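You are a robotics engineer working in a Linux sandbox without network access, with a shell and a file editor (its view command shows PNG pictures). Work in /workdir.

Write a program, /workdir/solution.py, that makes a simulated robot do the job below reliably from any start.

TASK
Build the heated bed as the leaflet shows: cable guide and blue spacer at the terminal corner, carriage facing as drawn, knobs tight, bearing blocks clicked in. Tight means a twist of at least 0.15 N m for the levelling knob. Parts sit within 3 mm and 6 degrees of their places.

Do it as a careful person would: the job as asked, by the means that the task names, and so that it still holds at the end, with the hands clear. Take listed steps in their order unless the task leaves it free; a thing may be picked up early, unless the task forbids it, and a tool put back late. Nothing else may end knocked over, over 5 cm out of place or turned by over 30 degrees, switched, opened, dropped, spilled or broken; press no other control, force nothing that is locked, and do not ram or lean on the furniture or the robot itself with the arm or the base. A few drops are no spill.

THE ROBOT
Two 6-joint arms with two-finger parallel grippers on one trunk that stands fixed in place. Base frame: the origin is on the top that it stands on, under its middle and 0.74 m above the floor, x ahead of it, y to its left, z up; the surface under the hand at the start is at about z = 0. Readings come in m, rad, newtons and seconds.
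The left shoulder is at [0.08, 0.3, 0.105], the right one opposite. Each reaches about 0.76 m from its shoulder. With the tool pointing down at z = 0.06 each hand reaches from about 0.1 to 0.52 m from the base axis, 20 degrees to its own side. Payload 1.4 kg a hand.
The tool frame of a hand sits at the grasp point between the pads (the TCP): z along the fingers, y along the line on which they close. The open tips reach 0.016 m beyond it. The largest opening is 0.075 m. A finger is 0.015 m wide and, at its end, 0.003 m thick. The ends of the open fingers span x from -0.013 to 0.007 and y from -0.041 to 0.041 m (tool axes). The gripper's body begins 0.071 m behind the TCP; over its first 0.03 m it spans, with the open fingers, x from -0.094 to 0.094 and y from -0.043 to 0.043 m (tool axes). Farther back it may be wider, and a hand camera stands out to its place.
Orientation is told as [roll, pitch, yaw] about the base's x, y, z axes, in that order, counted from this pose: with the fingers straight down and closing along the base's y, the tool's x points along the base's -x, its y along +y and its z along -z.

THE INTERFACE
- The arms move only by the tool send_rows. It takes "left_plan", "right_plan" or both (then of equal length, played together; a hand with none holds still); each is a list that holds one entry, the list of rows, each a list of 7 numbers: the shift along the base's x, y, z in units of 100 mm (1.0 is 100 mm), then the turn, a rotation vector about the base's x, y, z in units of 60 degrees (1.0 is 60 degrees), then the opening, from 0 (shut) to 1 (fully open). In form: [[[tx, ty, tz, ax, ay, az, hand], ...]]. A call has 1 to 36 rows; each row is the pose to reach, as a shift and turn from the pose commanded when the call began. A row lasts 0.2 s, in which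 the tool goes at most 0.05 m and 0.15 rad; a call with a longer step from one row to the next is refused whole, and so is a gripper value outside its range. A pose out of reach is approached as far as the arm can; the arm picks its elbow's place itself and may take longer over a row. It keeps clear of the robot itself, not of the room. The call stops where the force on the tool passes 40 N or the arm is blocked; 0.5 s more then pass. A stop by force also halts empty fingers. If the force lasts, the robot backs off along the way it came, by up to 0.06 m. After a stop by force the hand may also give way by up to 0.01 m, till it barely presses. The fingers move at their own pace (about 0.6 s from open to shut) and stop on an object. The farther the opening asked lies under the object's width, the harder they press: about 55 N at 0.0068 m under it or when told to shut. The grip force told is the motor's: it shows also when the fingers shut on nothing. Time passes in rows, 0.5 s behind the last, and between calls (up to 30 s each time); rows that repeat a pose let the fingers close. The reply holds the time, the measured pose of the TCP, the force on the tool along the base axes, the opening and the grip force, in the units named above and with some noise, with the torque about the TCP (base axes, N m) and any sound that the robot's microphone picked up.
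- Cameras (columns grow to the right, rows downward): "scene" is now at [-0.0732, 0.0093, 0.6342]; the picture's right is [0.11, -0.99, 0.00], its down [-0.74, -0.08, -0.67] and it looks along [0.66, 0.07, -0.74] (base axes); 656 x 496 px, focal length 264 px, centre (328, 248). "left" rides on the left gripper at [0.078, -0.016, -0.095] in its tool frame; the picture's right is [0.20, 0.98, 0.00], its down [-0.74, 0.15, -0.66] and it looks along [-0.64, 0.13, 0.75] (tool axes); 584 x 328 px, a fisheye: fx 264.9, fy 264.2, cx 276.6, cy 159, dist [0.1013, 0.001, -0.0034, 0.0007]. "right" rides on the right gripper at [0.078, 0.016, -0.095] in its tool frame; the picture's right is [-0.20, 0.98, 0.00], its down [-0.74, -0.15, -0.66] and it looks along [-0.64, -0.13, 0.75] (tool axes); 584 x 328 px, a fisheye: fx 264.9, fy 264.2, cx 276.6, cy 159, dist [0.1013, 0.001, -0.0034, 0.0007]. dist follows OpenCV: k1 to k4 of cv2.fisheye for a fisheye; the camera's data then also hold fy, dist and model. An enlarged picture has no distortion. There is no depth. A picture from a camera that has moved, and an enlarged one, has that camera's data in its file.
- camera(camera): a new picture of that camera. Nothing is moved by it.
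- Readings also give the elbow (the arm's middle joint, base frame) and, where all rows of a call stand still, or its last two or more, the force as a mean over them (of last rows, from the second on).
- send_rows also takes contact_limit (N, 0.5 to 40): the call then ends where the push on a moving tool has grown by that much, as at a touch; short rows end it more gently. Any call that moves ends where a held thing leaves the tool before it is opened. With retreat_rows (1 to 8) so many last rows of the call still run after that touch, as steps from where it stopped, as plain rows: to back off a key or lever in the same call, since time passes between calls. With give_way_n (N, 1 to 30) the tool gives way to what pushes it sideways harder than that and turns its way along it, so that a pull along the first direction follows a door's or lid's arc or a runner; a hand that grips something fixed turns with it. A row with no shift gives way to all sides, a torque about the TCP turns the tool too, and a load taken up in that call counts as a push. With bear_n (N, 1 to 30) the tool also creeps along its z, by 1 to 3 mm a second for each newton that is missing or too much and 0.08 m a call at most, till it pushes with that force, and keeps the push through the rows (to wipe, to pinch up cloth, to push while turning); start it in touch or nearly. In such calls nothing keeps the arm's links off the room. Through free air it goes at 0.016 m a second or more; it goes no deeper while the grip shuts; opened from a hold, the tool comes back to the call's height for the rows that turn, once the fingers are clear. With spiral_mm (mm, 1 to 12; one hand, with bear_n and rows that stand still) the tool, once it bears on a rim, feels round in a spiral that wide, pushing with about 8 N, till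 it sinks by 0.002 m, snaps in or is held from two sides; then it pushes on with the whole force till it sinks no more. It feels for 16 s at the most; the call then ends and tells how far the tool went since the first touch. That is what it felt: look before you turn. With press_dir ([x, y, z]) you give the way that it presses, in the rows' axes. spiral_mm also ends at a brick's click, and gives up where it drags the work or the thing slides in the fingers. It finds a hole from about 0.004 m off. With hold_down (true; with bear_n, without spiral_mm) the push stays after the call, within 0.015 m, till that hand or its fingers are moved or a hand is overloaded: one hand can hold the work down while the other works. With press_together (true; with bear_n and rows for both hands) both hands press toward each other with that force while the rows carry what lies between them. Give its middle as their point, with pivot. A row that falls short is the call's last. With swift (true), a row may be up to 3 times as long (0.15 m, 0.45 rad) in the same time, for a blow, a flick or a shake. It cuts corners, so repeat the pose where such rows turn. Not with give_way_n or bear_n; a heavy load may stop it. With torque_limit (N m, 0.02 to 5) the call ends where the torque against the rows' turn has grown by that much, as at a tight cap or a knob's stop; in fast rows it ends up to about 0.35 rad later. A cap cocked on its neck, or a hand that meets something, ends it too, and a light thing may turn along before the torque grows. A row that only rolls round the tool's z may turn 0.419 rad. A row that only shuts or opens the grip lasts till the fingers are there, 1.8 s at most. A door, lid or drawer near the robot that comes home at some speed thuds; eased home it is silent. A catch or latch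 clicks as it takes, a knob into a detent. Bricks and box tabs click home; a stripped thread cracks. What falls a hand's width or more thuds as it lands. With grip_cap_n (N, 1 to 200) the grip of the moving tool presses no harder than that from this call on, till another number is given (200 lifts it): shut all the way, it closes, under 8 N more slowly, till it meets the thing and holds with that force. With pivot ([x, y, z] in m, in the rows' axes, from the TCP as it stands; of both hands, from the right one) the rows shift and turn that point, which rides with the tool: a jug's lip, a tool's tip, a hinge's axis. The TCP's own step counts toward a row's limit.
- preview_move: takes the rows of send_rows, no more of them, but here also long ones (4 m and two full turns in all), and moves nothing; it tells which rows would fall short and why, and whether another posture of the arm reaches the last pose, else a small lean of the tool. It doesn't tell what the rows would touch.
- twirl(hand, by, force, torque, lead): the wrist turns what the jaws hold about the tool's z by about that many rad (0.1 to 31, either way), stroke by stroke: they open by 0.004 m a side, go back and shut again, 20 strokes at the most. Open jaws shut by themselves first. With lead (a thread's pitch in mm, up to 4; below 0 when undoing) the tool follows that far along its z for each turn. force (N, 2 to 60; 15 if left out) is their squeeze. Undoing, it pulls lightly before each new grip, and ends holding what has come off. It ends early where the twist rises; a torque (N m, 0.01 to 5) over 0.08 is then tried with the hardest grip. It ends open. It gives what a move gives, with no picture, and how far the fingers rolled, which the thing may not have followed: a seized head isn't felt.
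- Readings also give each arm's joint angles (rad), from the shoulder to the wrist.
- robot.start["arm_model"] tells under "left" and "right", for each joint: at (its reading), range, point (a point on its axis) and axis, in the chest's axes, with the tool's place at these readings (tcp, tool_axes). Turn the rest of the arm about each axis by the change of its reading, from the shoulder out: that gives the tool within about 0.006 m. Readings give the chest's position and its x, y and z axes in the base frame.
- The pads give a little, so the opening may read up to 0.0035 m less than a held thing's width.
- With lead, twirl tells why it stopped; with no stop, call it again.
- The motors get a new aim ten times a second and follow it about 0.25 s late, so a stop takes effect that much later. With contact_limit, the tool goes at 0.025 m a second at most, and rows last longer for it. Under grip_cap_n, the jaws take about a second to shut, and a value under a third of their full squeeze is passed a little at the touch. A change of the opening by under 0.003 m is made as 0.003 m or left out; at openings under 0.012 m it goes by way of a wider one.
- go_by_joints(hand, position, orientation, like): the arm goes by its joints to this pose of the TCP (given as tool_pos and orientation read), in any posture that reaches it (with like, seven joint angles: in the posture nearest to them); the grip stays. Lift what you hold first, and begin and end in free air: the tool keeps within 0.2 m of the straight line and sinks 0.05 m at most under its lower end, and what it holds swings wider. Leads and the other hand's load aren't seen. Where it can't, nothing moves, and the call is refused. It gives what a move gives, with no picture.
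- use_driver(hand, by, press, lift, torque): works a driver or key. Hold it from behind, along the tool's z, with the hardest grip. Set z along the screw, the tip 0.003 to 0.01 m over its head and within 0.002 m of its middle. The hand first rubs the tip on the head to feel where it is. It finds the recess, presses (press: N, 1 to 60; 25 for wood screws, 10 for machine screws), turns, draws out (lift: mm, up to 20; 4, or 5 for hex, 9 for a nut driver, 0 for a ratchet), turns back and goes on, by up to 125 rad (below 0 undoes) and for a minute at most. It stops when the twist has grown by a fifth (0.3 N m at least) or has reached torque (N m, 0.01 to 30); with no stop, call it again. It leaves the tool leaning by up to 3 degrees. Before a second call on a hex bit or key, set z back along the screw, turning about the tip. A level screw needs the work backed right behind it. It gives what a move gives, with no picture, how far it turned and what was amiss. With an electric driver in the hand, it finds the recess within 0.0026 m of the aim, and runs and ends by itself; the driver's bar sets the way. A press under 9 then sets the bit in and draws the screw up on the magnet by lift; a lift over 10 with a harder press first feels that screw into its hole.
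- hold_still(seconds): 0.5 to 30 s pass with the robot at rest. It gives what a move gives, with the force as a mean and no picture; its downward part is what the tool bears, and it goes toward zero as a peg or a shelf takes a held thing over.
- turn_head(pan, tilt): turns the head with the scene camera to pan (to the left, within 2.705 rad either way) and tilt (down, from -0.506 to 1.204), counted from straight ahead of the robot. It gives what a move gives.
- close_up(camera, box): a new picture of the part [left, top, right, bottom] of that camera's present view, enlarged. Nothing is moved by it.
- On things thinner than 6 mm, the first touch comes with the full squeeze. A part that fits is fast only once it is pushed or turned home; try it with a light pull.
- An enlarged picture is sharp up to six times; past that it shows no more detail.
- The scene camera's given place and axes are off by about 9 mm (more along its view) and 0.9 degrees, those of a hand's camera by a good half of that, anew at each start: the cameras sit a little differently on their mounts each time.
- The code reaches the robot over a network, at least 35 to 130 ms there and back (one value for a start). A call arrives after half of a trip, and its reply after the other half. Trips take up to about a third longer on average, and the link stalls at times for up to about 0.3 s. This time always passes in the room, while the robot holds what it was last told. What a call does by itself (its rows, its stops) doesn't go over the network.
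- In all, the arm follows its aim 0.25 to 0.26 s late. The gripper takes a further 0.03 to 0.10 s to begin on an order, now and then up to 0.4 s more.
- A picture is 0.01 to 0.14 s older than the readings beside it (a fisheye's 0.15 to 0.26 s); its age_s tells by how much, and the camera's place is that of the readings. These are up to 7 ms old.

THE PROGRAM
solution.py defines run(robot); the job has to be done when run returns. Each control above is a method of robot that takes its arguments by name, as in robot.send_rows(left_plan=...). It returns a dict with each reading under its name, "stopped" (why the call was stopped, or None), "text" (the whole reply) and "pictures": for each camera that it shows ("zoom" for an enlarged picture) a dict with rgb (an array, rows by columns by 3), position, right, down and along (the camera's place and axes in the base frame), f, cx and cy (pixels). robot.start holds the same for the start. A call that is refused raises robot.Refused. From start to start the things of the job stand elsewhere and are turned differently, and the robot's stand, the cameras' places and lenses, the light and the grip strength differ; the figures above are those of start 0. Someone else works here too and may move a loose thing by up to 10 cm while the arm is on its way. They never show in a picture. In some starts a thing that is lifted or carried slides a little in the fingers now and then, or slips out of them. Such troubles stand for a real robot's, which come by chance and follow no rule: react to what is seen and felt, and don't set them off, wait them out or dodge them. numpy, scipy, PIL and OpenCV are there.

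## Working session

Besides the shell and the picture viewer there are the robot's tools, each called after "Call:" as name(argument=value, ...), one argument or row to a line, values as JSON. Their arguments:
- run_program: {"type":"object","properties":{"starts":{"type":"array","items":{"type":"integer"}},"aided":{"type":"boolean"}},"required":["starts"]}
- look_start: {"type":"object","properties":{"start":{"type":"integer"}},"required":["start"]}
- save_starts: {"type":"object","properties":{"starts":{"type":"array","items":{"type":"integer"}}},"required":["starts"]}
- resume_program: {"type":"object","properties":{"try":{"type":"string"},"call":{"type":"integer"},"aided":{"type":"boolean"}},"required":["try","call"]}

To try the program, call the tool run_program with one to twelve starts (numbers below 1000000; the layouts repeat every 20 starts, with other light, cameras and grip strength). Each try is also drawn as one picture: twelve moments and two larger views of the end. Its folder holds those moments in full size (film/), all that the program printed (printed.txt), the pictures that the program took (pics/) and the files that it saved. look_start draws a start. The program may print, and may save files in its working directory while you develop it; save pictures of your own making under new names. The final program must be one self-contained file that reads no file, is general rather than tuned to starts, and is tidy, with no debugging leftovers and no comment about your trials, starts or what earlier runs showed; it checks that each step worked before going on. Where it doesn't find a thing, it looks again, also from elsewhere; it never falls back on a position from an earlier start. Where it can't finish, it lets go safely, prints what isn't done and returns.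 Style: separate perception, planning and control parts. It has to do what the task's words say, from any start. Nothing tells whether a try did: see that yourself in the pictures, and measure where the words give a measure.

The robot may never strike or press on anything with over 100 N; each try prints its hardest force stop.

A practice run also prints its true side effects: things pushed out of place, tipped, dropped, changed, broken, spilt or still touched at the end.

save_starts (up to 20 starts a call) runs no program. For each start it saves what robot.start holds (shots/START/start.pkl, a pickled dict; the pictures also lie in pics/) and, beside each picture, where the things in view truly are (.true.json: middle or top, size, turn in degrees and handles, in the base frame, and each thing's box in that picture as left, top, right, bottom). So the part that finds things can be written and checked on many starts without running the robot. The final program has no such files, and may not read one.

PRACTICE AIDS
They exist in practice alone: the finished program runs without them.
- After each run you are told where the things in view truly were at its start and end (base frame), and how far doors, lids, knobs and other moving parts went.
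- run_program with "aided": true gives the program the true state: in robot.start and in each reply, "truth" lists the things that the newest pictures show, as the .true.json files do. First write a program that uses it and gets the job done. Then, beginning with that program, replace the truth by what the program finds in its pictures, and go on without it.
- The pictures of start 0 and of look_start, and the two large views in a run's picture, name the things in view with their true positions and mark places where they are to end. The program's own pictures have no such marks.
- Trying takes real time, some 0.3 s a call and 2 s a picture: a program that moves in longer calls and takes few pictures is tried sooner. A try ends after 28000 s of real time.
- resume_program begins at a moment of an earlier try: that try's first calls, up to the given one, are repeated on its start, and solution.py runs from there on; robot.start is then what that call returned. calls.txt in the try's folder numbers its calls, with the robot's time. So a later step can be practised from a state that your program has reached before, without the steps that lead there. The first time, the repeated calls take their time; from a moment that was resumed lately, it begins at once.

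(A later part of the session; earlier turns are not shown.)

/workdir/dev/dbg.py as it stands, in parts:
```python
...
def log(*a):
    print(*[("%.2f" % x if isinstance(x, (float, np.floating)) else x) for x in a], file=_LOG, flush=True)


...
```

```bash
cd /workdir && sed -n 905,1010p runs/063_start405/log.txt | cut -c1-200
```

```text
   .753 t700.1 l n2 lag[-0.2  0.6  0.1 -0.5 -0.7 -0.3] at[404.  205.2  56.3] y13.9 F[-0.5  0.4  1.2] w38.6/21 Tz-0.05   
  fit knob ['d304'] [413.9 207.5 35.5 | 13.7 0.4] -> [414.0 207.5 35.5 | 13.4 0.3] 0.99 210 [0.1  0.03 0.05]
  in tool [-0.2 0.1 22.4 | -179.8 152.7] -> [-0.2 0.1 22.5 | -179.4 152.7] [ 0.04 -0.01 -0.01 -0.13  0.04 -0.33]
  fit heated bed ['d305'] [310.5 150.2 0.0 | -16.3 0.0] -> [310.6 150.5 -0.5 | -16.3 0.3] 0.99 274 [0.16 0.13 0.18]
  fit heated bed ['d306', 'd307'] [310.6 150.5 -0.5 | -16.3 0.3] -> [310.8 150.4 -0.4 | -16.3 0.4] 0.99 333 [0.11 0.09 0.09]
   .757 t702.1 l n1 lag[-0.2  0.7 -0.7  0.3  0.6 -0.3] at[404.2 206.   55.3] y14.4 F[-3.9  0.2 -2.6] w38.6/21 Tz-0.01   
   .758 t702.9 l n1 lag[ 0.1  0.7 -0.6 -0.4  0.6 -1. ] at[406.3 205.8  56. ] y14.5 F[-2.2  0.8 -1. ] w38.6/21 Tz0.00   
   .759 t703.7 l n1 lag[ 0.1  0.7 -0.6  0.5  0.6 -0.8] at[405.8 205.7  55.8] y14.3 F[-0.1  1.4  0.2] w38.6/20 Tz0.04   
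   .760 t704.5 l n1 lag[ 0.1  0.6 -0.5 -0.5  0.6 -0.8] at[406.3 205.3  55.9] y14.3 F[-2.2  2.4 -0.8] w38.6/21 Tz-0.02   
  centred [ -0.05  -0.2  -11.41]
   .761 t705.3 l n1 lag[ 0.2  0.5  0.4 -0.4  0.6 -0.7] at[407.  205.1  54.4] y14.2 F[ 0.2 -0.8  2.7] w38.6/21 Tz0.02   
   .762 t706.1 l n1 lag[ 0.1  0.3  0.6 -0.6  0.5 -0.2] at[406.3 205.3  52.4] y14.2 F[-0.6  0.4  1.3] w38.6/21 Tz-0.03   
   .763 t706.9 l n1 lag[ 0.2 -0.7  0.6 -0.6 -0.7 -0.3] at[406.4 205.2  51.4] y14.4 F[ 5.1 -1.3  0.8] w38.6/21 Tz0.01   
   .764 t707.7 l n1 lag[ 0.1  0.4  0.7 -0.8 -0.8 -1. ] at[406.4 204.8  50.6] y14.3 F[1.  0.1 3.7] w38.6/21 Tz0.06   
   .765 t708.4 l n1 lag[-0.3  0.6  0.8 -0.9 -0.5 -0.8] at[406.3 205.3  50.6] y14.3 F[ 2.1 -2.5  6.6] w38.6/21 Tz0.07   
  STALL [-0.13 -0.19 -6.16]
   .766 t709.2 l n1 lag[-0.1 -1.6 -1.4  1.4 -0.6 -0.7] at[404.7 207.8  55.3] y14.4 F[-0.5 -0.4 -3.3] w38.6/21 Tz0.02   
   .767 t710.0 l n1 lag[ 0.3 -0.7 -0.9  1.2 -0.5  0.1] at[408.1 206.3  67. ] y14.4 F[ 0.5  1.  -1.5] w38.6/21 Tz-0.02   
   .768 t711.0 l n2 lag[ 0.   0.8  0.3 -0.1  0.2 -0.1] at[405.4 205.3  58. ] y14.3 F[-0.1  0.3  0.8] w38.6/21 Tz-0.07   
  fit knob ['d308'] [415.3 207.9 36.9 | 13.8 0.4] -> [415.4 207.9 36.9 | 14.0 0.9] 0.95 198 [0.09 0.03 0.05]
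  in tool [-0.2 0.1 22.5 | -179.4 152.7] -> [-0.3 0.1 22.5 | -179.7 153.6] [ 0.09 -0.01 -0.02 -0.15 -0.96  0.24]
  fit heated bed ['d309'] [310.8 150.4 0.0 | -16.3 0.0] -> [308.7 151.7 -0.3 | -15.5 0.4] 0.98 263 [0.16 0.14 0.18]
  fit heated bed ['d310', 'd311'] [308.7 151.7 -0.3 | -15.5 0.4] -> [308.9 151.7 -0.4 | -15.5 0.4] 0.99 331 [0.11 0.09 0.09]
   .772 t713.1 l n1 lag[-0.3  0.8 -1.   0.9 -0.5 -0.1] at[401.3 209.8  55.6] y14.9 F[-1.6  1.  -0.8] w38.6/21 Tz0.00   
   .773 t713.9 l n1 lag[ 0.1  0.7 -1.  -0.2  0.5 -0.1] at[403.1 209.1  55.5] y14.9 F[-4.9  3.1 -1.7] w38.6/21 Tz-0.03   
   .774 t714.6 l n1 lag[ 0.3  0.4 -0.6 -0.5  0.4 -0.1] at[404.5 208.6  55.3] y14.9 F[-2.4  1.4 -1. ] w38.6/22 Tz-0.01   
   .775 t715.4 l n1 lag[ 0.2 -0.9  0.6 -0.7  0.5 -0.1] at[404.1 207.5  55.8] y14.7 F[ 3.8 -1.4  0.3] w38.6/21 Tz-0.05   
  centred [ -0.16   0.2  -11.19]
   .776 t716.2 l n1 lag[ 0.  -0.5  0.2 -0.3  0.3 -0.3] at[403.3 207.2  55. ] y14.7 F[ 3.8 -0.8  3. ] w38.6/21 Tz-0.06   
   .777 t717.0 l n1 lag[-0.3  0.8 -0.6 -0.2 -0.5 -0.7] at[403.9 208.   54.7] y14.8 F[-0.8  0.  -0.2] w38.6/21 Tz0.05   
   .778 t718.0 l n1 lag[-0.   0.6 -0.6 -0.2  0.2 -0.7] at[404.1 208.5  52.7] y14.8 F[-4.1  3.5 -1.7] w38.6/22 Tz-0.07   
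   .779 t718.7 l n1 lag[-0.   0.6  0.6 -0.3 -0.7 -0.1] at[404.1 208.3  51.7] y14.8 F[0.7 0.7 2.1] w38.6/21 Tz-0.03   
   .780 t719.5 l n1 lag[ 0.   0.6  0.6 -0.4 -0.8  0. ] at[404.2 208.2  50.8] y14.8 F[-1.   1.3  3.4] w38.6/21 Tz0.00   
   .781 t720.3 l n1 lag[ 0.   0.7  0.8 -0.6 -0.9  0. ] at[404.3 208.2  50.8] y14.8 F[-0.2  1.3  4.3] w38.6/21 Tz-0.04   
   .782 t721.1 l n1 lag[ 0.   0.7  0.9 -0.8 -1.   0.1] at[404.2 208.2  50.6] y14.8 F[-0.9  1.2  3.9] w38.6/22 Tz-0.07   
   .783 t721.9 l n1 lag[ 0.1  0.8  1.1 -0.9 -1.   0.2] at[404.3 208.2  50.7] y14.8 F[1.5 0.3 5.5] w38.6/21 Tz0.03   
   .784 t722.7 l n1 lag[ 0.2  1.   1.  -0.9 -1.   0.3] at[404.2 208.   50.6] y14.7 F[0.4 0.3 7.6] w38.6/21 Tz0.00   
  STALL [-0.36 -0.24 -6.1 ]
   .785 t723.5 l n1 lag[ 0.4 -1.5 -1.4  1.5 -0.7  0.1] at[401.  209.4  55.1] y14.8 F[ 1.3  1.5 -7.3] w38.6/21 Tz0.03   
   .786 t724.3 l n1 lag[ 0.3 -0.9 -0.6  0.7 -0.8  0.1] at[404.7 208.   67.4] y14.8 F[-0.6  1.1 -3.9] w38.6/21 Tz0.01   
   .787 t725.3 l n2 lag[ 0.   0.4  0.6 -0.3 -0.9 -0.3] at[405.5 206.9  60.1] y14.9 F[0.7 0.7 1.1] w38.6/21 Tz-0.02   
  fit knob ['d312'] [415.5 209.8 39.4 | 14.7 0.3] -> [415.7 209.8 39.4 | 14.4 1.1] 0.96 192 [0.09 0.03 0.05]
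  in tool [-0.3 0.1 22.5 | -179.7 153.6] -> [-0.5 0.1 22.6 | -179.4 154.7] [ 0.23 -0.05 -0.02 -0.25 -1.12 -0.27]
  fit heated bed ['d313'] [308.9 151.7 0.0 | -15.5 0.0] -> [306.4 153.1 -0.2 | -14.6 0.3] 0.97 265 [0.15 0.13 0.19]
  fit heated bed ['d314', 'd315'] [306.4 153.1 -0.2 | -14.6 0.3] -> [306.5 153.2 -0.3 | -14.6 0.3] 0.98 354 [0.1  0.08 0.09]
   .791 t727.4 l n1 lag[-0.3 -0.6  0.3  0.6 -0.6  0.1] at[396.9 212.1  56.1] y15.8 F[ 5.1 -3.3  0.5] w38.6/21 Tz0.03   
   .792 t728.1 l n1 lag[-0.1  0.3 -0.7 -0.5 -0.  -0.5] at[398.7 211.2  56.2] y16.4 F[-2.5  1.3 -0.8] w38.6/22 Tz-0.03   
   .793 t728.9 l n1 lag[-0.3 -0.8  0.1 -0.5 -0.4 -0.9] at[400.1 210.7  57. ] y16.2 F[ 0.7 -1.  -0.6] w38.6/20 Tz0.07   
  centred [ -0.28  -0.28 -12.04]
   .794 t729.7 l n1 lag[-0.1  0.3  0.1 -0.1  0.2 -1. ] at[402.1 209.7  56.2] y16.1 F[-2.6  1.8 -0.4] w38.6/22 Tz-0.01   
   .795 t730.5 l n1 lag[-0.   0.4  0.3  0.5 -0.5 -0.6] at[398.7 210.9  55.4] y15.6 F[ 1.3 -0.7  0.9] w38.6/21 Tz0.09   
   .796 t731.3 l n1 lag[ 0.1  0.4  0.6 -0.7  0.4 -0.3] at[398.9 210.5  55. ] y16.0 F[0.  0.4 0.1] w38.6/22 Tz-0.04   
   .797 t732.0 l n1 lag[ 0.2  0.5  0.7 -0.9  0.5 -0.7] at[399.3 210.6  54.4] y15.8 F[ 1.1 -1.8  7.1] w38.6/21 Tz0.12   
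  STALL [ 0.61 -0.17 -9.45]
   .798 t732.9 l n1 lag[-0.  -1.  -0.9  0.3  0.3 -0.7] at[395.9 211.9  65.6] y15.8 F[ 0.6  1.2 -2.9] w38.6/21 Tz-0.02   
   .799 t733.8 l n2 lag[-0.   0.7  0.4 -0.5 -0.4 -0.7] at[403.1 211.9  60.9] y16.2 F[-1.6 -0.6  0.3] w38.6/21 Tz0.03   
  fit knob ['d316'] [412.7 215.1 39.5 | 15.7 0.2] -> [412.6 215.0 39.5 | 15.7 0.2] 0.97 191 [0.1  0.03 0.05]
  in tool [-0.5 0.1 22.6 | -179.4 154.7] -> [-0.4 -0.0 22.6 | -179.4 154.7] [-0.09 -0.08  0.02 -0.17  0.08 -0.01]
  fit heated bed ['d317'] [306.5 153.2 0.0 | -14.6 0.0] -> [306.4 153.7 -0.7 | -14.4 0.3] 0.98 294 [0.15 0.12 0.18]
  fit heated bed ['d318', 'd319'] [306.4 153.7 -0.7 | -14.4 0.3] -> [306.6 153.8 -0.7 | -14.5 0.3] 0.98 362 [0.1  0.08 0.09]
   .803 t736.1 l n1 lag[ 0.2  0.4  0.5 -0.6  0.2 -0.3] at[402.6 213.   57.4] y16.4 F[-1.5  1.5  0.6] w38.6/21 Tz-0.10   
   .804 t736.9 l n1 lag[ 0.3 -0.8  0.4 -0.2 -0.5 -0.6] at[402.9 212.6  57.3] y16.2 F[ 1.6 -0.6 -0.2] w38.6/22 Tz0.01   
   .805 t737.7 l n1 lag[ 0.2 -0.5 -0.9  0.7  0.3 -0.2] at[402.  211.9  58.7] y16.1 F[-1.1  2.8 -2.3] w38.6/21 Tz-0.08   
   .806 t738.6 l n1 lag[ 0.2  0.6  0.  -0.3 -0.3 -0.2] at[402.5 210.9  57.9] y16.0 F[-2.6  0.9 -0.3] w38.6/22 Tz0.00   
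   .807 t739.6 l n1 lag[ 0.1  0.7  0.   0.1  0.4 -0.5] at[399.5 211.1  56.6] y16.1 F[ 2.2 -1.   2.3] w38.6/22 Tz0.04   
   .808 t740.4 l n1 lag[-0.3  0.7 -0.8 -0.7  0.4 -1. ] at[400.5 212.6  56.8] y16.4 F[-3.5  1.1 -0.6] w38.6/21 Tz0.01   
  centred [  1.3   -0.82 -12.19]
   .809 t741.2 l n1 lag[-0.   0.7  0.2 -0.3  0.4 -1.1] at[403.6 211.4  56.6] y16.3 F[0.5 0.6 1.2] w38.6/22 Tz0.03   
   .810 t742.0 l n1 lag[ 0.1  0.7 -0.1  0.8  0.4 -0.9] at[401.  212.6  53.9] y16.0 F[-3.2  1.1  0.2] w38.6/22 Tz0.05   
   .811 t742.8 l n1 lag[ 0.1  0.6  0.2 -0.9  0.4 -0.2] at[401.3 212.4  52.8] y16.1 F[-1.1  1.2  0.8] w38.6/21 Tz-0.03   
   .812 t743.5 l n1 lag[ 0.2  0.3  0.5 -1.4  0.5 -0.2] at[401.4 212.4  51.2] y16.1 F[ 1.5 -1.   4.1] w38.6/21 Tz-0.03   
   .813 t744.3 l n1 lag[ 0.1 -0.3  0.4 -1.3  0.3 -0.2] at[401.3 212.   51.9] y16.1 F[ 3.4 -1.7  2. ] w38.6/21 Tz-0.06   
   .814 t745.1 l n1 lag[ 0.1  0.7  0.2 -1.2  0.3 -0.2] at[401.2 212.2  50.9] y16.1 F[-1.7  0.4  4. ] w38.6/22 Tz-0.02   
   .815 t745.9 l n1 lag[ 0.1  0.9 -0.8 -1.3  0.3 -0.2] at[401.4 212.   51. ] y16.1 F[-1.9  1.  -0.1] w38.6/21 Tz-0.06   
   .816 t746.7 l n1 lag[ 0.1  1.1 -0.8 -1.4  0.3 -0.2] at[401.5 212.   50.8] y16.1 F[-3.8  0.8  1.9] w38.6/21 Tz0.00   
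   .817 t747.5 l n1 lag[ 0.1  1.1 -0.5 -1.9  0.3 -0.1] at[402.2 211.6  51. ] y16.1 F[-5.4  3.   0.5] w38.6/21 Tz0.02   
   .818 t748.3 l n1 lag[ 0.1  1.2  0.2 -2.   0.2 -0.2] at[401.9 211.7  50.8] y16.1 F[-2.7  0.7  3.6] w38.6/21 Tz0.01   
   .819 t749.0 l n1 lag[ 0.1  1.2  0.4 -2.3  0.2 -0.2] at[401.8 211.6  50.6] y16.1 F[-0.8 -0.1  6.2] w38.6/21 Tz0.01   
  STALL [-0.16  0.2  -6.06]
   .820 t749.9 l n1 lag[ 0.  -1.5 -1.6  1.3 -0.  -0.2] at[400.4 212.7  56.8] y16.1 F[ 4.  -1.3 -4.8] w38.6/22 Tz0.05   
   .821 t750.7 l n1 lag[ 0.  -1.7 -1.7  1.2 -0.8 -0.3] at[400.4 212.7  58.3] y16.1 F[ 3.3 -0.8 -6.8] w38.6/22 Tz0.12   
   .822 t751.5 l n1 lag[ 0.1 -1.8 -1.6  0.8 -0.8 -0.3] at[400.4 212.3  61.4] y16.1 F[ 1.6 -0.3 -6.5] w38.6/21 Tz0.04   
   .823 t752.4 l n2 lag[ 0.  -1.7 -0.3 -0.3 -0.8 -0.3] at[400.2 212.3  57.7] y16.2 F[ 5.2 -0.5 -3.9] w38.6/22 Tz-0.03   
  fit knob ['d320'] [409.7 215.5 36.8 | 15.7 0.4] -> [411.0 215.8 36.1 | 15.6 1.6] 0.86 182 [0.1  0.03 0.06]
  in tool [-0.4 -0.0 22.6 | -179.4 154.7] -> [-1.3 -0.0 23.7 | -179.3 156.4] [ 1.3  -0.01 -0.64 -0.5  -1.78 -0.13]
  fit heated bed ['d321'] [306.6 153.8 0.0 | -14.5 0.0] -> [313.6 153.5 0.9 | -13.2 2.0] 0.55 175 [0.25 0.17 0.23]
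TROUBLE install the heated bed is not where it was 
CHECKPOINT trouble 826 calls 826 time 752.40 real 992
   .827 t754.6 l n1 lag[-0.1 -0.2 -0.9  0.4 -0.2 -0.3] at[399.9 212.3  56.8] y16.3 F[-1.6  1.7 -4.1] w38.6/22 Tz0.03   
   .828 t755.4 l n1 lag[-0.1 -1.7 -1.7  1.1 -0.2 -0.4] at[397.9 213.   68. ] y16.2 F[-1.   1.7 -8. ] w38.6/22 Tz-0.04   
   .829 t756.2 l n1 lag[-0.2 -2.  -1.4  0.2 -0.4 -0.6] at[397.  213.2  71.5] y16.3 F[-0.9  0.3 -6.7] w38.6/22 Tz-0.03   
   .830 t760.1 l n13 lag[ 0.2  0.8 -0.2 -0.1 -0.5 -0.7] at[ 307.7 -144.7   51.6] y-60.1 F[ 0.7 -1.6  2. ] w38.6/21 Tz0.01   
   .831 t761.1 l n2 lag[ 0.1  0.7  0.2 -0.4  0.4 -0.1] at[ 308.5 -145.2   37.2] y-60.0 F[ 0.3 -0.7  1.3] w38.6/22 Tz-0.06   
  fit knob ['d322'] [314.7 -156.0 17.0 | -60.6 5.0] -> [315.0 -156.5 15.5 | -60.9 7.9] 0.93 205 [0.09 0.03 0.06]
  in tool [-1.3 -0.0 23.7 | -179.3 156.4] -> [-2.1 -0.0 24.4 | -179.0 159.2] [ 0.49  0.08 -1.54 -0.01 -2.93 -0.35]
   .834 t762.6 l n1 lag[ 0.1  0.6  0.   0.1  0.2 -0.1] at[ 307.9 -144.4   33. ] y-59.9 F[-0.5  2.3  1.1] w38.6/21 Tz-0.09   
   .835 t763.4 l n1 lag[ 0.1 -0.9 -0.2 -0.  -0.7 -0.1] at[ 307.7 -144.2   30.5] y-59.9 F[ 3.7 -5.2 -0.8] w38.6/21 Tz-0.02   
   .836 t764.2 l n1 lag[ 0.2  0.7 -0.4  0.1 -0.4 -0.1] at[ 306.8 -144.4   28.4] y-60.0 F[ 2.4 -2.5  1.6] w38.6/21 Tz0.05   
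   .837 t765.0 l n1 lag[ 0.2  0.8 -0.1 -0.3  0.3 -0.2] at[ 306.8 -144.4   28. ] y-59.9 F[-2.9  6.  -0.3] w38.6/21 Tz-0.05   
   .838 t765.8 l n1 lag[ 0.2  0.9  0.1 -0.2  0.3 -0.8] at[ 307.2 -145.1   27.5] y-59.9 F[ 1.2 -2.   1.9] w38.6/21 Tz0.02   
   .839 t766.6 l n1 lag[ 0.2  0.7  0.3 -0.2  0.3 -0.7] at[ 307.1 -145.    25.4] y-60.1 F[-0.8  0.9  1.1] w38.6/21 Tz-0.01   
   .840 t767.3 l n1 lag[ 0.2  0.7  0.6 -0.5  0.3  0.1] at[ 307.2 -145.2   25.2] y-60.1 F[ 2.4 -3.7  2.7] w38.6/21 Tz-0.02   
   .841 t768.1 l n1 lag[0.1 0.8 0.4 0.2 0.3 0.1] at[ 307.2 -145.8   23.7] y-60.1 F[ 2.2 -1.7  3.7] w38.6/21 Tz-0.07   
   .842 t768.9 l n1 lag[-0.3  0.9  0.6  1.  -0.1  0.2] at[ 307.5 -146.    23.6] y-60.2 F[ 0.3 -1.6  2.3] w38.6/21 Tz0.01   
   .843 t769.7 l n1 lag[0.1 1.  0.7 1.2 0.5 0.1] at[ 307.9 -145.7   23.4] y-60.1 F[ 0.7 -0.1  3.4] w38.6/21 Tz-0.07   
   .844 t770.5 l n1 lag[0.1 1.1 0.9 1.3 0.7 0.3] at[ 307.6 -145.6   23.3] y-60.1 F[ 0.6 -1.5  3.6] w38.6/21 Tz-0.08   
```

```bash
cd /workdir && cat > dev/t41.py <<'EOF'
import sys,re,glob,numpy as np
np.set_printoptions(precision=1,suppress=True,linewidth=200)
st={};th={}
for r in sys.argv[1:]:
  for d in sorted(glob.glob('runs/%s*'%r)):
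    name=None;seq=[]
    for l in list(open(d+'/log.txt'))+['leg end left 0 0 ']:
        m=re.match(r'leg (.*?) (left|right) (\S+) (\S+) ',l)
        if m:
            if name and 'knob' in name and len(seq)>2: print(d[5:],name,tilt,' '.join(seq))
            name,tilt,seq=m[1],m[4],[];continue
        if name is None: continue
        k=re.sub(r' \d','',name)
        if l.startswith('  STALL'):
            z=-float(re.findall(r'-?[\d.]+',l)[2]);st.setdefault(k,[]).append(z);seq.append('S%.1f'%z)
        if l.startswith('  threaded'):
            v=re.findall(r'-?[\d.]+',l.split('[')[1]);dep=l.split('[')[0].split()[-1];th.setdefault((k,dep),[]).append(float(v[2]));seq.append('t%.1f'%float(v[2]))
        if l.startswith('  down'): seq.append('d%.1f'%-float(re.findall(r'-?[\d.]+',l)[2]))
for k in st:
    if 'block' not in k: print('stall',k,np.sort(st[k]))
for k in th: print('seen',k,len(th[k]),np.sort(th[k])[::-1][:14],np.percentile(th[k],[5,50]))
EOF
python3 dev/t41.py 062 063; grep -n -B22 "jams" runs/062_start234/log.txt | grep -v "fit heated" | cut -c1-180 | tail -16
```

```text
062_start228 knob 1 28.00 S6.8 t-4.2 d5.0
062_start232 knob 2 15.00 S7.1 t-2.7 d3.2
062_start232 knob 3 22.00 S7.1 t-3.5 d5.0
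062_start233 knob 1 15.00 S8.0 t-4.8 d4.0
062_start234 knob 4 8.00 S8.2 S8.7 t-4.1 d4.9
062_start235 knob 1 8.00 S7.1 t-4.4 d5.1
062_start236 knob 2 8.00 S5.3 S8.3 S8.0 t-3.9 d5.0
062_start237 knob 4 8.00 S5.4 t-3.7 d5.1
062_start239 knob 1 15.00 S7.4 t-4.5 d4.4
062_start239 knob 4 8.00 S8.7 S8.9 t-3.5 d5.2
062_start290 knob 1 8.00 S7.7 t-4.6 d4.2
062_start290 knob 2 28.00 t-2.0 S5.2 t-4.5 d3.2
062_start290 knob 3 8.00 S7.3 t-4.2 d5.0
062_start309 knob 1 8.00 S7.0 t-4.6 d4.7
063_start400 knob 3 8.00 S8.9 t-4.0 d5.3
063_start400 knob 2 15.00 S7.7 t-4.2 d4.7
063_start401 knob 4 22.00 S7.6 t-4.2 d4.8
063_start401 knob 2 15.00 S6.6 t-4.2 d4.2
063_start402 knob 3 15.00 S8.7 S8.9 t-3.7 d4.7
063_start402 knob 2 28.00 S6.6 t-4.1 d4.8
063_start403 knob 1 28.00 S7.3 t-4.9 d4.4
063_start403 knob 3 8.00 S5.3 t-3.3 d5.2
063_start404 knob 2 8.00 S7.6 t-4.1 d4.3
063_start405 knob 1 22.00 S6.3 S5.9 S9.6 S9.1 S6.0 S9.2 S9.4 S9.5
063_start405 knob 2 28.00 S6.2 S6.1 S9.4 S6.1
063_start406 knob 1 15.00 S8.8 S8.6 S8.6 S8.5 S5.7 S8.4 S5.5 S8.8
063_start406 knob 2 28.00 S5.4 S5.4 t0.4 S4.3 S8.9 S9.0 S8.8 S8.6 S8.4
063_start406 knob 2 22.00 S7.7 t-3.9 d5.1
063_start407 knob 1 28.00 S8.9 S9.4 S9.0 S9.1 S8.3 S8.9 S8.9 S9.0
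063_start407 knob 1 22.00 S7.9 S7.8 S8.1 S7.5 S7.9 S7.6 S7.6 S8.2
063_start407 knob 1 15.00 S7.4 S7.2 t-5.0 d3.9
063_start407 knob 2 15.00 S7.4 S8.0 S7.6 t-4.0 d4.5
063_start410 knob 4 8.00 S5.4 t-3.5 d5.1
063_start410 knob 2 28.00 S7.5 t-3.9 d4.9
063_start419 knob 4 8.00 S6.2 S9.5 S5.3 S9.8 S5.5 S9.2 S5.5 S9.5
stall orange spacer [25.2 27.1 27.2 27.4 27.6 27.7 27.8 27.8 27.9 27.9 28.  28.1 28.1 28.2 28.3 28.4 28.5 28.5 28.5 28.5 28.6 28.6 28.6 28.8 28.8 28.8 28.8 28.9 28.9 28.9 29.  29.  29.  29.1 29.1 29.1 29.1 29.2 29.2
 29.4 29.4 29.4 29.4 29.4 29.4 29.4 29.4 29.5 29.5 29.5 29.5 29.5 29.5 29.5 29.5 29.6 29.6 29.6 29.6 29.6 29.7 29.8 29.8 29.8 29.8 29.9 29.9 29.9 29.9 30.  30.  30.  30.  30.1 30.1 30.1 30.1 30.2
 30.2 30.2 30.2 30.3 30.6 31.1]
stall knob [4.3 5.2 5.3 5.3 5.3 5.4 5.4 5.4 5.4 5.5 5.5 5.5 5.7 5.9 6.  6.1 6.1 6.2 6.2 6.3 6.6 6.6 6.8 7.  7.1 7.1 7.1 7.2 7.3 7.3 7.4 7.4 7.4 7.5 7.5 7.6 7.6 7.6 7.6 7.6 7.7 7.7 7.7 7.8 7.9 7.9 8.  8.  8.
 8.1 8.2 8.2 8.3 8.3 8.4 8.4 8.5 8.6 8.6 8.6 8.7 8.7 8.7 8.8 8.8 8.8 8.9 8.9 8.9 8.9 8.9 8.9 8.9 9.  9.  9.  9.1 9.1 9.2 9.2 9.4 9.4 9.4 9.5 9.5 9.5 9.6 9.8]
stall cable guide [28.2 28.5 28.6 28.8 29.5 29.7 29.8 29.8 29.9 30.2 30.5 30.5 30.6]
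stall blue spacer [22.  23.6 23.7 24.1 24.2 24.7 24.9 25.  25.2 25.3 25.4 25.7 25.8 26.1 26.2 26.2 26.4]
seen ('cable guide', '1.60') 24 [-2.2 -2.6 -2.6 -2.8 -2.9 -2.9 -3.  -3.  -3.  -3.  -3.1 -3.4 -3.4 -3.5] [-5.3 -3.4]
seen ('cable guide', '3.50') 24 [-6.3 -6.4 -6.4 -6.5 -6.8 -6.8 -6.8 -6.9 -6.9 -7.  -7.  -7.  -7.  -7.1] [-9.6 -7. ]
seen ('blue spacer', '1.60') 26 [ 0.1 -1.  -1.2 -2.1 -2.1 -2.4 -2.6 -2.9 -3.1 -3.1 -3.1 -3.4 -3.4 -3.5] [-5.5 -3.4]
seen ('blue spacer', '3.50') 23 [-4.4 -5.7 -6.2 -6.3 -6.4 -6.4 -6.4 -6.6 -6.7 -7.  -7.  -7.  -7.  -7.1] [-8.1 -7. ]
seen ('orange spacer', '1.60') 83 [ 1.6  1.5  0.6 -0.3 -0.5 -0.5 -0.5 -0.8 -0.9 -1.2 -1.2 -1.3 -1.5 -1.6] [-5.7 -3.2]
seen ('orange spacer', '3.50') 70 [-3.7 -5.1 -5.3 -5.5 -5.7 -5.7 -5.7 -5.7 -5.8 -5.9 -6.  -6.  -6.1 -6.1] [-9.2 -7. ]
seen ('knob', '2.25') 95 [ 0.4 -2.  -2.6 -2.7 -2.8 -3.  -3.3 -3.5 -3.5 -3.5 -3.5 -3.6 -3.7 -3.7] [-4.6 -4.1]
seen ('orange spacer', '3.00') 2 [-16.1 -25.4] [-25.  -20.8]
892-   .736 t810.3 r n1 lag[ 0.3  0.4  0.3 -0.7  0.  -1. ] at[426.4 100.3  60.6] y44.6 F[3.5 2.  1.3] w38.5/26 Tz0.02   
893-   .737 t811.1 r n1 lag[ 0.3 -1.2  1.1 -1.3 -0.  -0.1] at[427.1 101.2  60.8] y44.6 F[ 2.4  1.8 -0.2] w38.5/26 Tz0.03   
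894-   .738 t811.9 r n1 lag[ 0.2 -1.4  1.4 -1.3 -0.1 -0. ] at[427.  101.1  60.8] y44.6 F[5.1 5.9 0.7] w38.5/26 Tz0.00   
895-   .739 t812.7 r n1 lag[ 0.2 -1.4  1.1 -1.1 -0.1  0.1] at[425.7 100.4  59.4] y44.6 F[5.5 4.9 0.7] w38.5/26 Tz0.04   
896-  centred [  0.16  -0.13 -10.17]
897-   .740 t813.6 r n1 lag[-0.2 -1.4  1.2 -1.5 -0.1 -0.2] at[425.5 101.   58.7] y44.4 F[ 1.4  2.1 -0.7] w38.5/26 Tz0.04   
898-   .741 t814.4 r n1 lag[-0.1 -1.4  1.1 -1.2  0.9 -0.9] at[427.1 100.9  57.4] y44.3 F[4.4 6.9 0.8] w38.5/26 Tz0.00   
899-   .742 t815.2 r n1 lag[ 0.3 -1.2  0.9 -0.9  0.9 -1.1] at[426.7 100.4  56.8] y44.3 F[6.1 5.3 1.2] w38.5/27 Tz-0.01   
900-   .743 t816.0 r n1 lag[ 0.2  0.6  1.  -0.1  0.1 -0.9] at[426.1 101.1  55.4] y44.6 F[2.5 2.1 1.9] w38.5/26 Tz-0.03   
901-   .744 t816.8 r n1 lag[-0.1  0.7  0.8 -0.9  0.1 -0.3] at[426.  101.   53.9] y44.4 F[-2.5 -2.1  0.7] w38.5/26 Tz-0.01   
902-  fit knob ['d306'] [432.9 107.1 32.4 | 44.2 0.6] -> [432.7 107.0 32.5 | 44.1 0.6] 0.97 199 [0.1  0.02 0.05]
903-  in tool [2.9 -0.8 23.3 | -179.8 151.8] -> [3.0 -0.7 23.1 | -179.7 151.8] [-0.14  0.07  0.11  0.05  0.03 -0.12]
906-  threaded knob 2 2.25 [ 1.32  0.13 -2.77  0.1  -0.2  -0.45]
907-  down [-0.49 -1.2  -5.   -0.18  0.1   0.08]
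908-   .748 t819.2 r n1 lag[ 0.1  0.1  0.4 -0.9  0.4 -0.5] at[426.9 102.1  58.1] y44.4 F[5.  6.1 2. ] w38.5/26 Tz-0.03   
909:TROUBLE install the knob 2 jams on its stud 
```

```bash
cd /workdir && for d in runs/*_start{114,134,154,174,214,234,414}; do echo $d $(grep -c TROUBLE $d/log.txt); grep "^leg blue" $d/log.txt | cut -c1-110 | uniq | tail -3; done; sed -n 283,300p runs/063_start414/log.txt | cut -c1-200; cat dev/x16.py | head -80
```

```text
runs/040_start114 8
runs/043_start134 12
leg blue spacer left 0 50.00 [149.7 -270.3 0.0 | 0.0 0.0] relay [210.0 -100.0 0.0 | -60.0 0.0] -1.96 -1.54
runs/046_start134 0
runs/048_start154 3
leg blue spacer right 0 -24.00 [135.7 -265.3 0.0 | 0.0 0.0] relay [210.0 -100.0 0.0 | 120.0 0.0] 0.04 -0.09
leg blue spacer right 0 22.00 [161.8 -202.0 0.0 | 0.0 0.0]  [276.9 145.4 8.0 | 74.0 0.0] 0.56 -0.53
leg blue spacer left 0 8.00 [186.1 -124.8 0.0 | 0.0 0.0]  [276.1 145.7 8.0 | -106.2 0.0] 0.75 -0.34
runs/053_start174 8
leg blue spacer right 0 -24.00 [139.8 -268.2 0.0 | 0.0 0.0] relay [210.0 -100.0 0.0 | -30.0 0.0] -0.02 -0.09
leg blue spacer right 0 -35.00 [137.8 -267.3 0.0 | 0.0 0.0] relay [210.0 -100.0 0.0 | -30.0 0.0] -1.87 -0.76
leg blue spacer right 0 22.00 [195.7 -190.9 0.0 | 0.0 0.0]  [284.5 142.1 8.0 | 73.7 0.0] 0.58 -0.55
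runs/058_start214 1
leg blue spacer right 0 -24.00 [129.5 -251.5 0.0 | 0.0 0.0] relay [185.0 100.0 0.0 | -30.0 0.0] 0.04 -0.19
leg blue spacer left 0 8.00 [185.5 100.9 0.0 | -30.1 0.0]  [268.4 161.4 8.0 | -105.7 0.0] 0.94 -0.34
runs/062_start234 13
leg blue spacer right 0 -24.00 [127.5 -261.4 0.0 | 0.0 0.0] relay [185.0 -75.0 0.0 | -30.0 0.0] -4.46 -0.11
leg blue spacer right 0 -24.00 [129.2 -261.7 0.0 | 0.0 0.0] relay [185.0 -75.0 0.0 | -30.0 0.0] -5.25 -0.11
leg blue spacer left 0 8.00 [185.8 -74.5 0.0 | -29.9 0.0]  [268.8 149.1 8.0 | -105.8 0.0] 0.93 -0.34
runs/063_start414 12
leg blue spacer right 0 -24.00 [138.5 -273.3 0.0 | 0.0 0.0] relay [210.0 -100.0 0.0 | -30.0 0.0] -4.02 -0.10
leg blue spacer right 0 -24.00 [138.5 -273.2 0.0 | 0.0 0.0] relay [210.0 -100.0 0.0 | -30.0 0.0] -5.02 -0.10
leg blue spacer right 0 -24.00 [138.4 -273.2 0.0 | 0.0 0.0] relay [210.0 -100.0 0.0 | -30.0 0.0] -6.03 -0.10
   .244 t248.7 r n9 lag[ 0.7 -0.7 -0.4 -1.5  0.8 -0.1] at[ 132.2 -503.5  148.5] y-70.6 F[ 0.7  1.5 -2.4] w35.9/0 Tz-0.02   
      preview [136.2 -269.3 13.4 | 45.0 130.0] every row is in reach
      preview [203.5 -93.3 13.4 | 120.0 130.0] every row is in reach
      preview [205.9 -96.6 12.7 | 105.0 172.0] every row is in reach
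leg blue spacer left 180 50.00 [135.8 -271.9 0.0 | 0.0 0.0] relay [210.0 -100.0 0.0 | 120.0 0.0] -3.55 -3.01
   .248 t258.2 l n36 lag[-0.4  1.2 -1.5  0.4 -0.7 -0.4] at[ 171.2 -255.3   80.5] y-130.2 F[-5.  11.8 -2.4] w30.4/0 Tz0.10   
   .249 t258.9 l n1 lag[ 0.1  1.3 -1.5  0.4 -0.6 -0.8] at[ 137.2 -268.4   77.1] y-135.0 F[ 1.5 -0.8  0.5] w30.4/0 Tz0.02   
   .250 t259.9 l n2 lag[-0.4  1.   0.4 -0.6 -0.3 -0.3] at[ 138.4 -268.    64.9] y-135.3 F[ 1.2 -3.   2.8] w30.4/0 Tz0.05   
  parts d076 [('or', '[223.2 -289.3 0.0 | 0.0 0.0]'), ('bl', '[130.5 -282.9 -0.0 | 0.0 0.0]')]
  fit blue spacer ['d077'] [130.5 -282.9 -0.0 | 0.0 0.0] -> [136.9 -274.5 4.0 | -0.0 0.4] 0.89 136 [0.07 0.09 0.05]
      preview [137.2 -271.8 13.4 | 45.0 130.0] every row is in reach
   .255 t262.2 l n1 lag[-0.4  0.7  0.9 -0.8  0.3 -0. ] at[ 140.6 -270.8   40.8] y-134.9 F[ 1.9 -5.7  2.2] w30.4/0 Tz-0.01   
   .256 t263.0 l n1 lag[-0.4 -0.8  0.5 -0.7 -0.5 -0.3] at[ 140.3 -270.1   31.7] y-135.1 F[ 2.7 -5.9  0.4] w30.4/0 Tz0.04   
   .257 t263.9 l n1 lag[-0.4  0.9  0.  -0.1 -0.4 -0. ] at[ 140.4 -270.3   24.8] y-135.0 F[-2.8  6.9  0.5] w30.4/0 Tz-0.02   
  fit blue spacer ['d078'] [136.9 -274.5 4.0 | 45.0 0.0] -> [133.5 -278.7 3.0 | 45.0 0.5] 0.67 120 [0.15 0.02 0.03]
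TROUBLE install the blue spacer has moved 
CHECKPOINT trouble 259 calls 259 time 263.90 real 295
   .260 t265.4 l n1 lag[-0.3  0.4 -0.2 -0.1  0.1 -0.3] at[ 141.2 -270.8   25.9] y-134.9 F[-2.4  6.3 -1. ] w30.4/0 Tz-0.02   


def run(robot):
    job = begin(robot)
    try:
        undone = job.build()
        job.leave()
        print("undone", undone)
        checkpoint(job, "end")
        verdict(job)
    except Exception:
        log(traceback.format_exc())
        print("failed")
```

```bash
cd /workdir && sed -n 150,212p runs/063_start414/log.txt | grep preview | cut -c14-200 | tail -22; sed -n 212,226p runs/063_start414/log.txt | cut -c1-200; cat dev/build.py
```

```text
 [140.7 -277.8 12.7 | 150.0 156.0] every row is in reach
 [138.9 -270.5 13.4 | 45.0 130.0] every row is in reach
 [212.4 -101.8 12.7 | 150.0 156.0] every row is in reach
 [205.9 -96.6 12.7 | 105.0 172.0] every row is in reach
TROUBLE install the right hand was stopped: the arm fell short 
CHECKPOINT trouble 183 calls 183 time 200.90 real 224
   .184 t201.8 r n1 lag[ 0.2 -0.  -0.2  0.1 -0.   0. ] at[ 147.4 -277.6   76.9] y-31.0 F[0.9 0.6 0.3] w30.4/0 Tz0.03   
   .185 t202.7 r n1 lag[ 0.1  0.1 -0.2 -0.  -0.  -0. ] at[ 147.2 -277.6   77. ] y-31.0 F[ 1.3 -0.5 -0.5] w36.6/0 Tz0.03   
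  parts d065 [('or', '[116.3 -98.1 0.0 | 0.0 0.0]'), ('bl', '[136.3 -271.9 0.0 | 0.0 0.0]')]
      preview [138.5 -276.6 12.7 | 150.0 156.0] right hand would fall short: row 4, 5, 6, 7 (row 4: the arm would meet the robot's body; short by 0.006 m and 0.0 rad; another posture of the arm reac
      preview [140.9 -268.6 12.0 | -150.0 145.0] right hand would fall short: row 5, 6, 7 (row 5: the arm would meet the robot's body; short by 0.032 m and 0.0 rad; no clear posture reaches the last 
      preview [139.2 -274.9 12.7 | 165.0 156.0] every row is in reach
   .190 t209.0 r n9 lag[-0.  -0.2  0.2 -1.4  0.4 -0.2] at[ 133.7 -507.3  151. ] y-70.1 F[ 0.1  1.5 -2.2] w36.6/0 Tz0.01   
      preview [136.7 -269.3 13.4 | 45.0 130.0] every row is in reach
      preview [212.4 -101.8 12.7 | 150.0 156.0] every row is in reach
      preview [205.9 -96.6 12.7 | 105.0 172.0] every row is in reach
leg blue spacer right 0 -24.00 [136.3 -271.9 0.0 | 0.0 0.0] relay [210.0 -100.0 0.0 | -30.0 0.0] -2.10 -0.10
   .194 t213.1 r n10 lag[0. 0. 0. 0. 0. 0.] at[ 148.2 -278.    75.3] y-17.8 F[-0.6 -2.   0.9] w30.4/0 Tz0.08   ["right hand out of reach, approached as far as the arm can: row 10 (row 10: the arm woul
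TROUBLE install the right hand was stopped: the arm fell short 
"""build.py [extra.py ...] [ck.pkl]: dev build (with debug, optionally with an embedded checkpoint); build.py final: stripped"""
import sys,glob,re,os,pickle,zlib,base64
import numpy as np
os.chdir('/workdir')
files=sorted(glob.glob('src/*.py'))
if sys.argv[1:]==['final']:
    s=''.join(open(f).read() for f in files)
    s=''.join(l for l in s.splitlines(True) if '#dbg' not in l).replace('#fin ','')
else:
    s=''.join(open(f).read() for f in files+['dev/dbg.py']+[a for a in sys.argv[1:] if a.endswith('.py')])
    ck=[a for a in sys.argv[1:] if a.endswith('.pkl')]
    if ck:
        d=pickle.load(open(ck[0],'rb')); st=pickle.load(open(os.path.dirname(ck[0])+'/ck_start.pkl','rb'))
        st.pop('truth',None)
        for k,p in st['pictures'].items():
            r=np.zeros_like(p['rgb']); 
            if k!='scene': r[:120,150:420]=p['rgb'][:120,150:420]
            p['rgb']=r
        blob=base64.b64encode(zlib.compress(pickle.dumps((st,d)))).decode()
        s+='\nimport base64, zlib\nCK = pickle.loads(zlib.decompress(base64.b64decode("%s")))\n'%blob
        print('resume at call',d['calls'],'of',os.path.dirname(ck[0]))
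    else: s+='\nCK = None\n'
compile(s,'solution.py','exec');open('solution.py','w').write(s);print(len(s.splitlines()),'lines')
```

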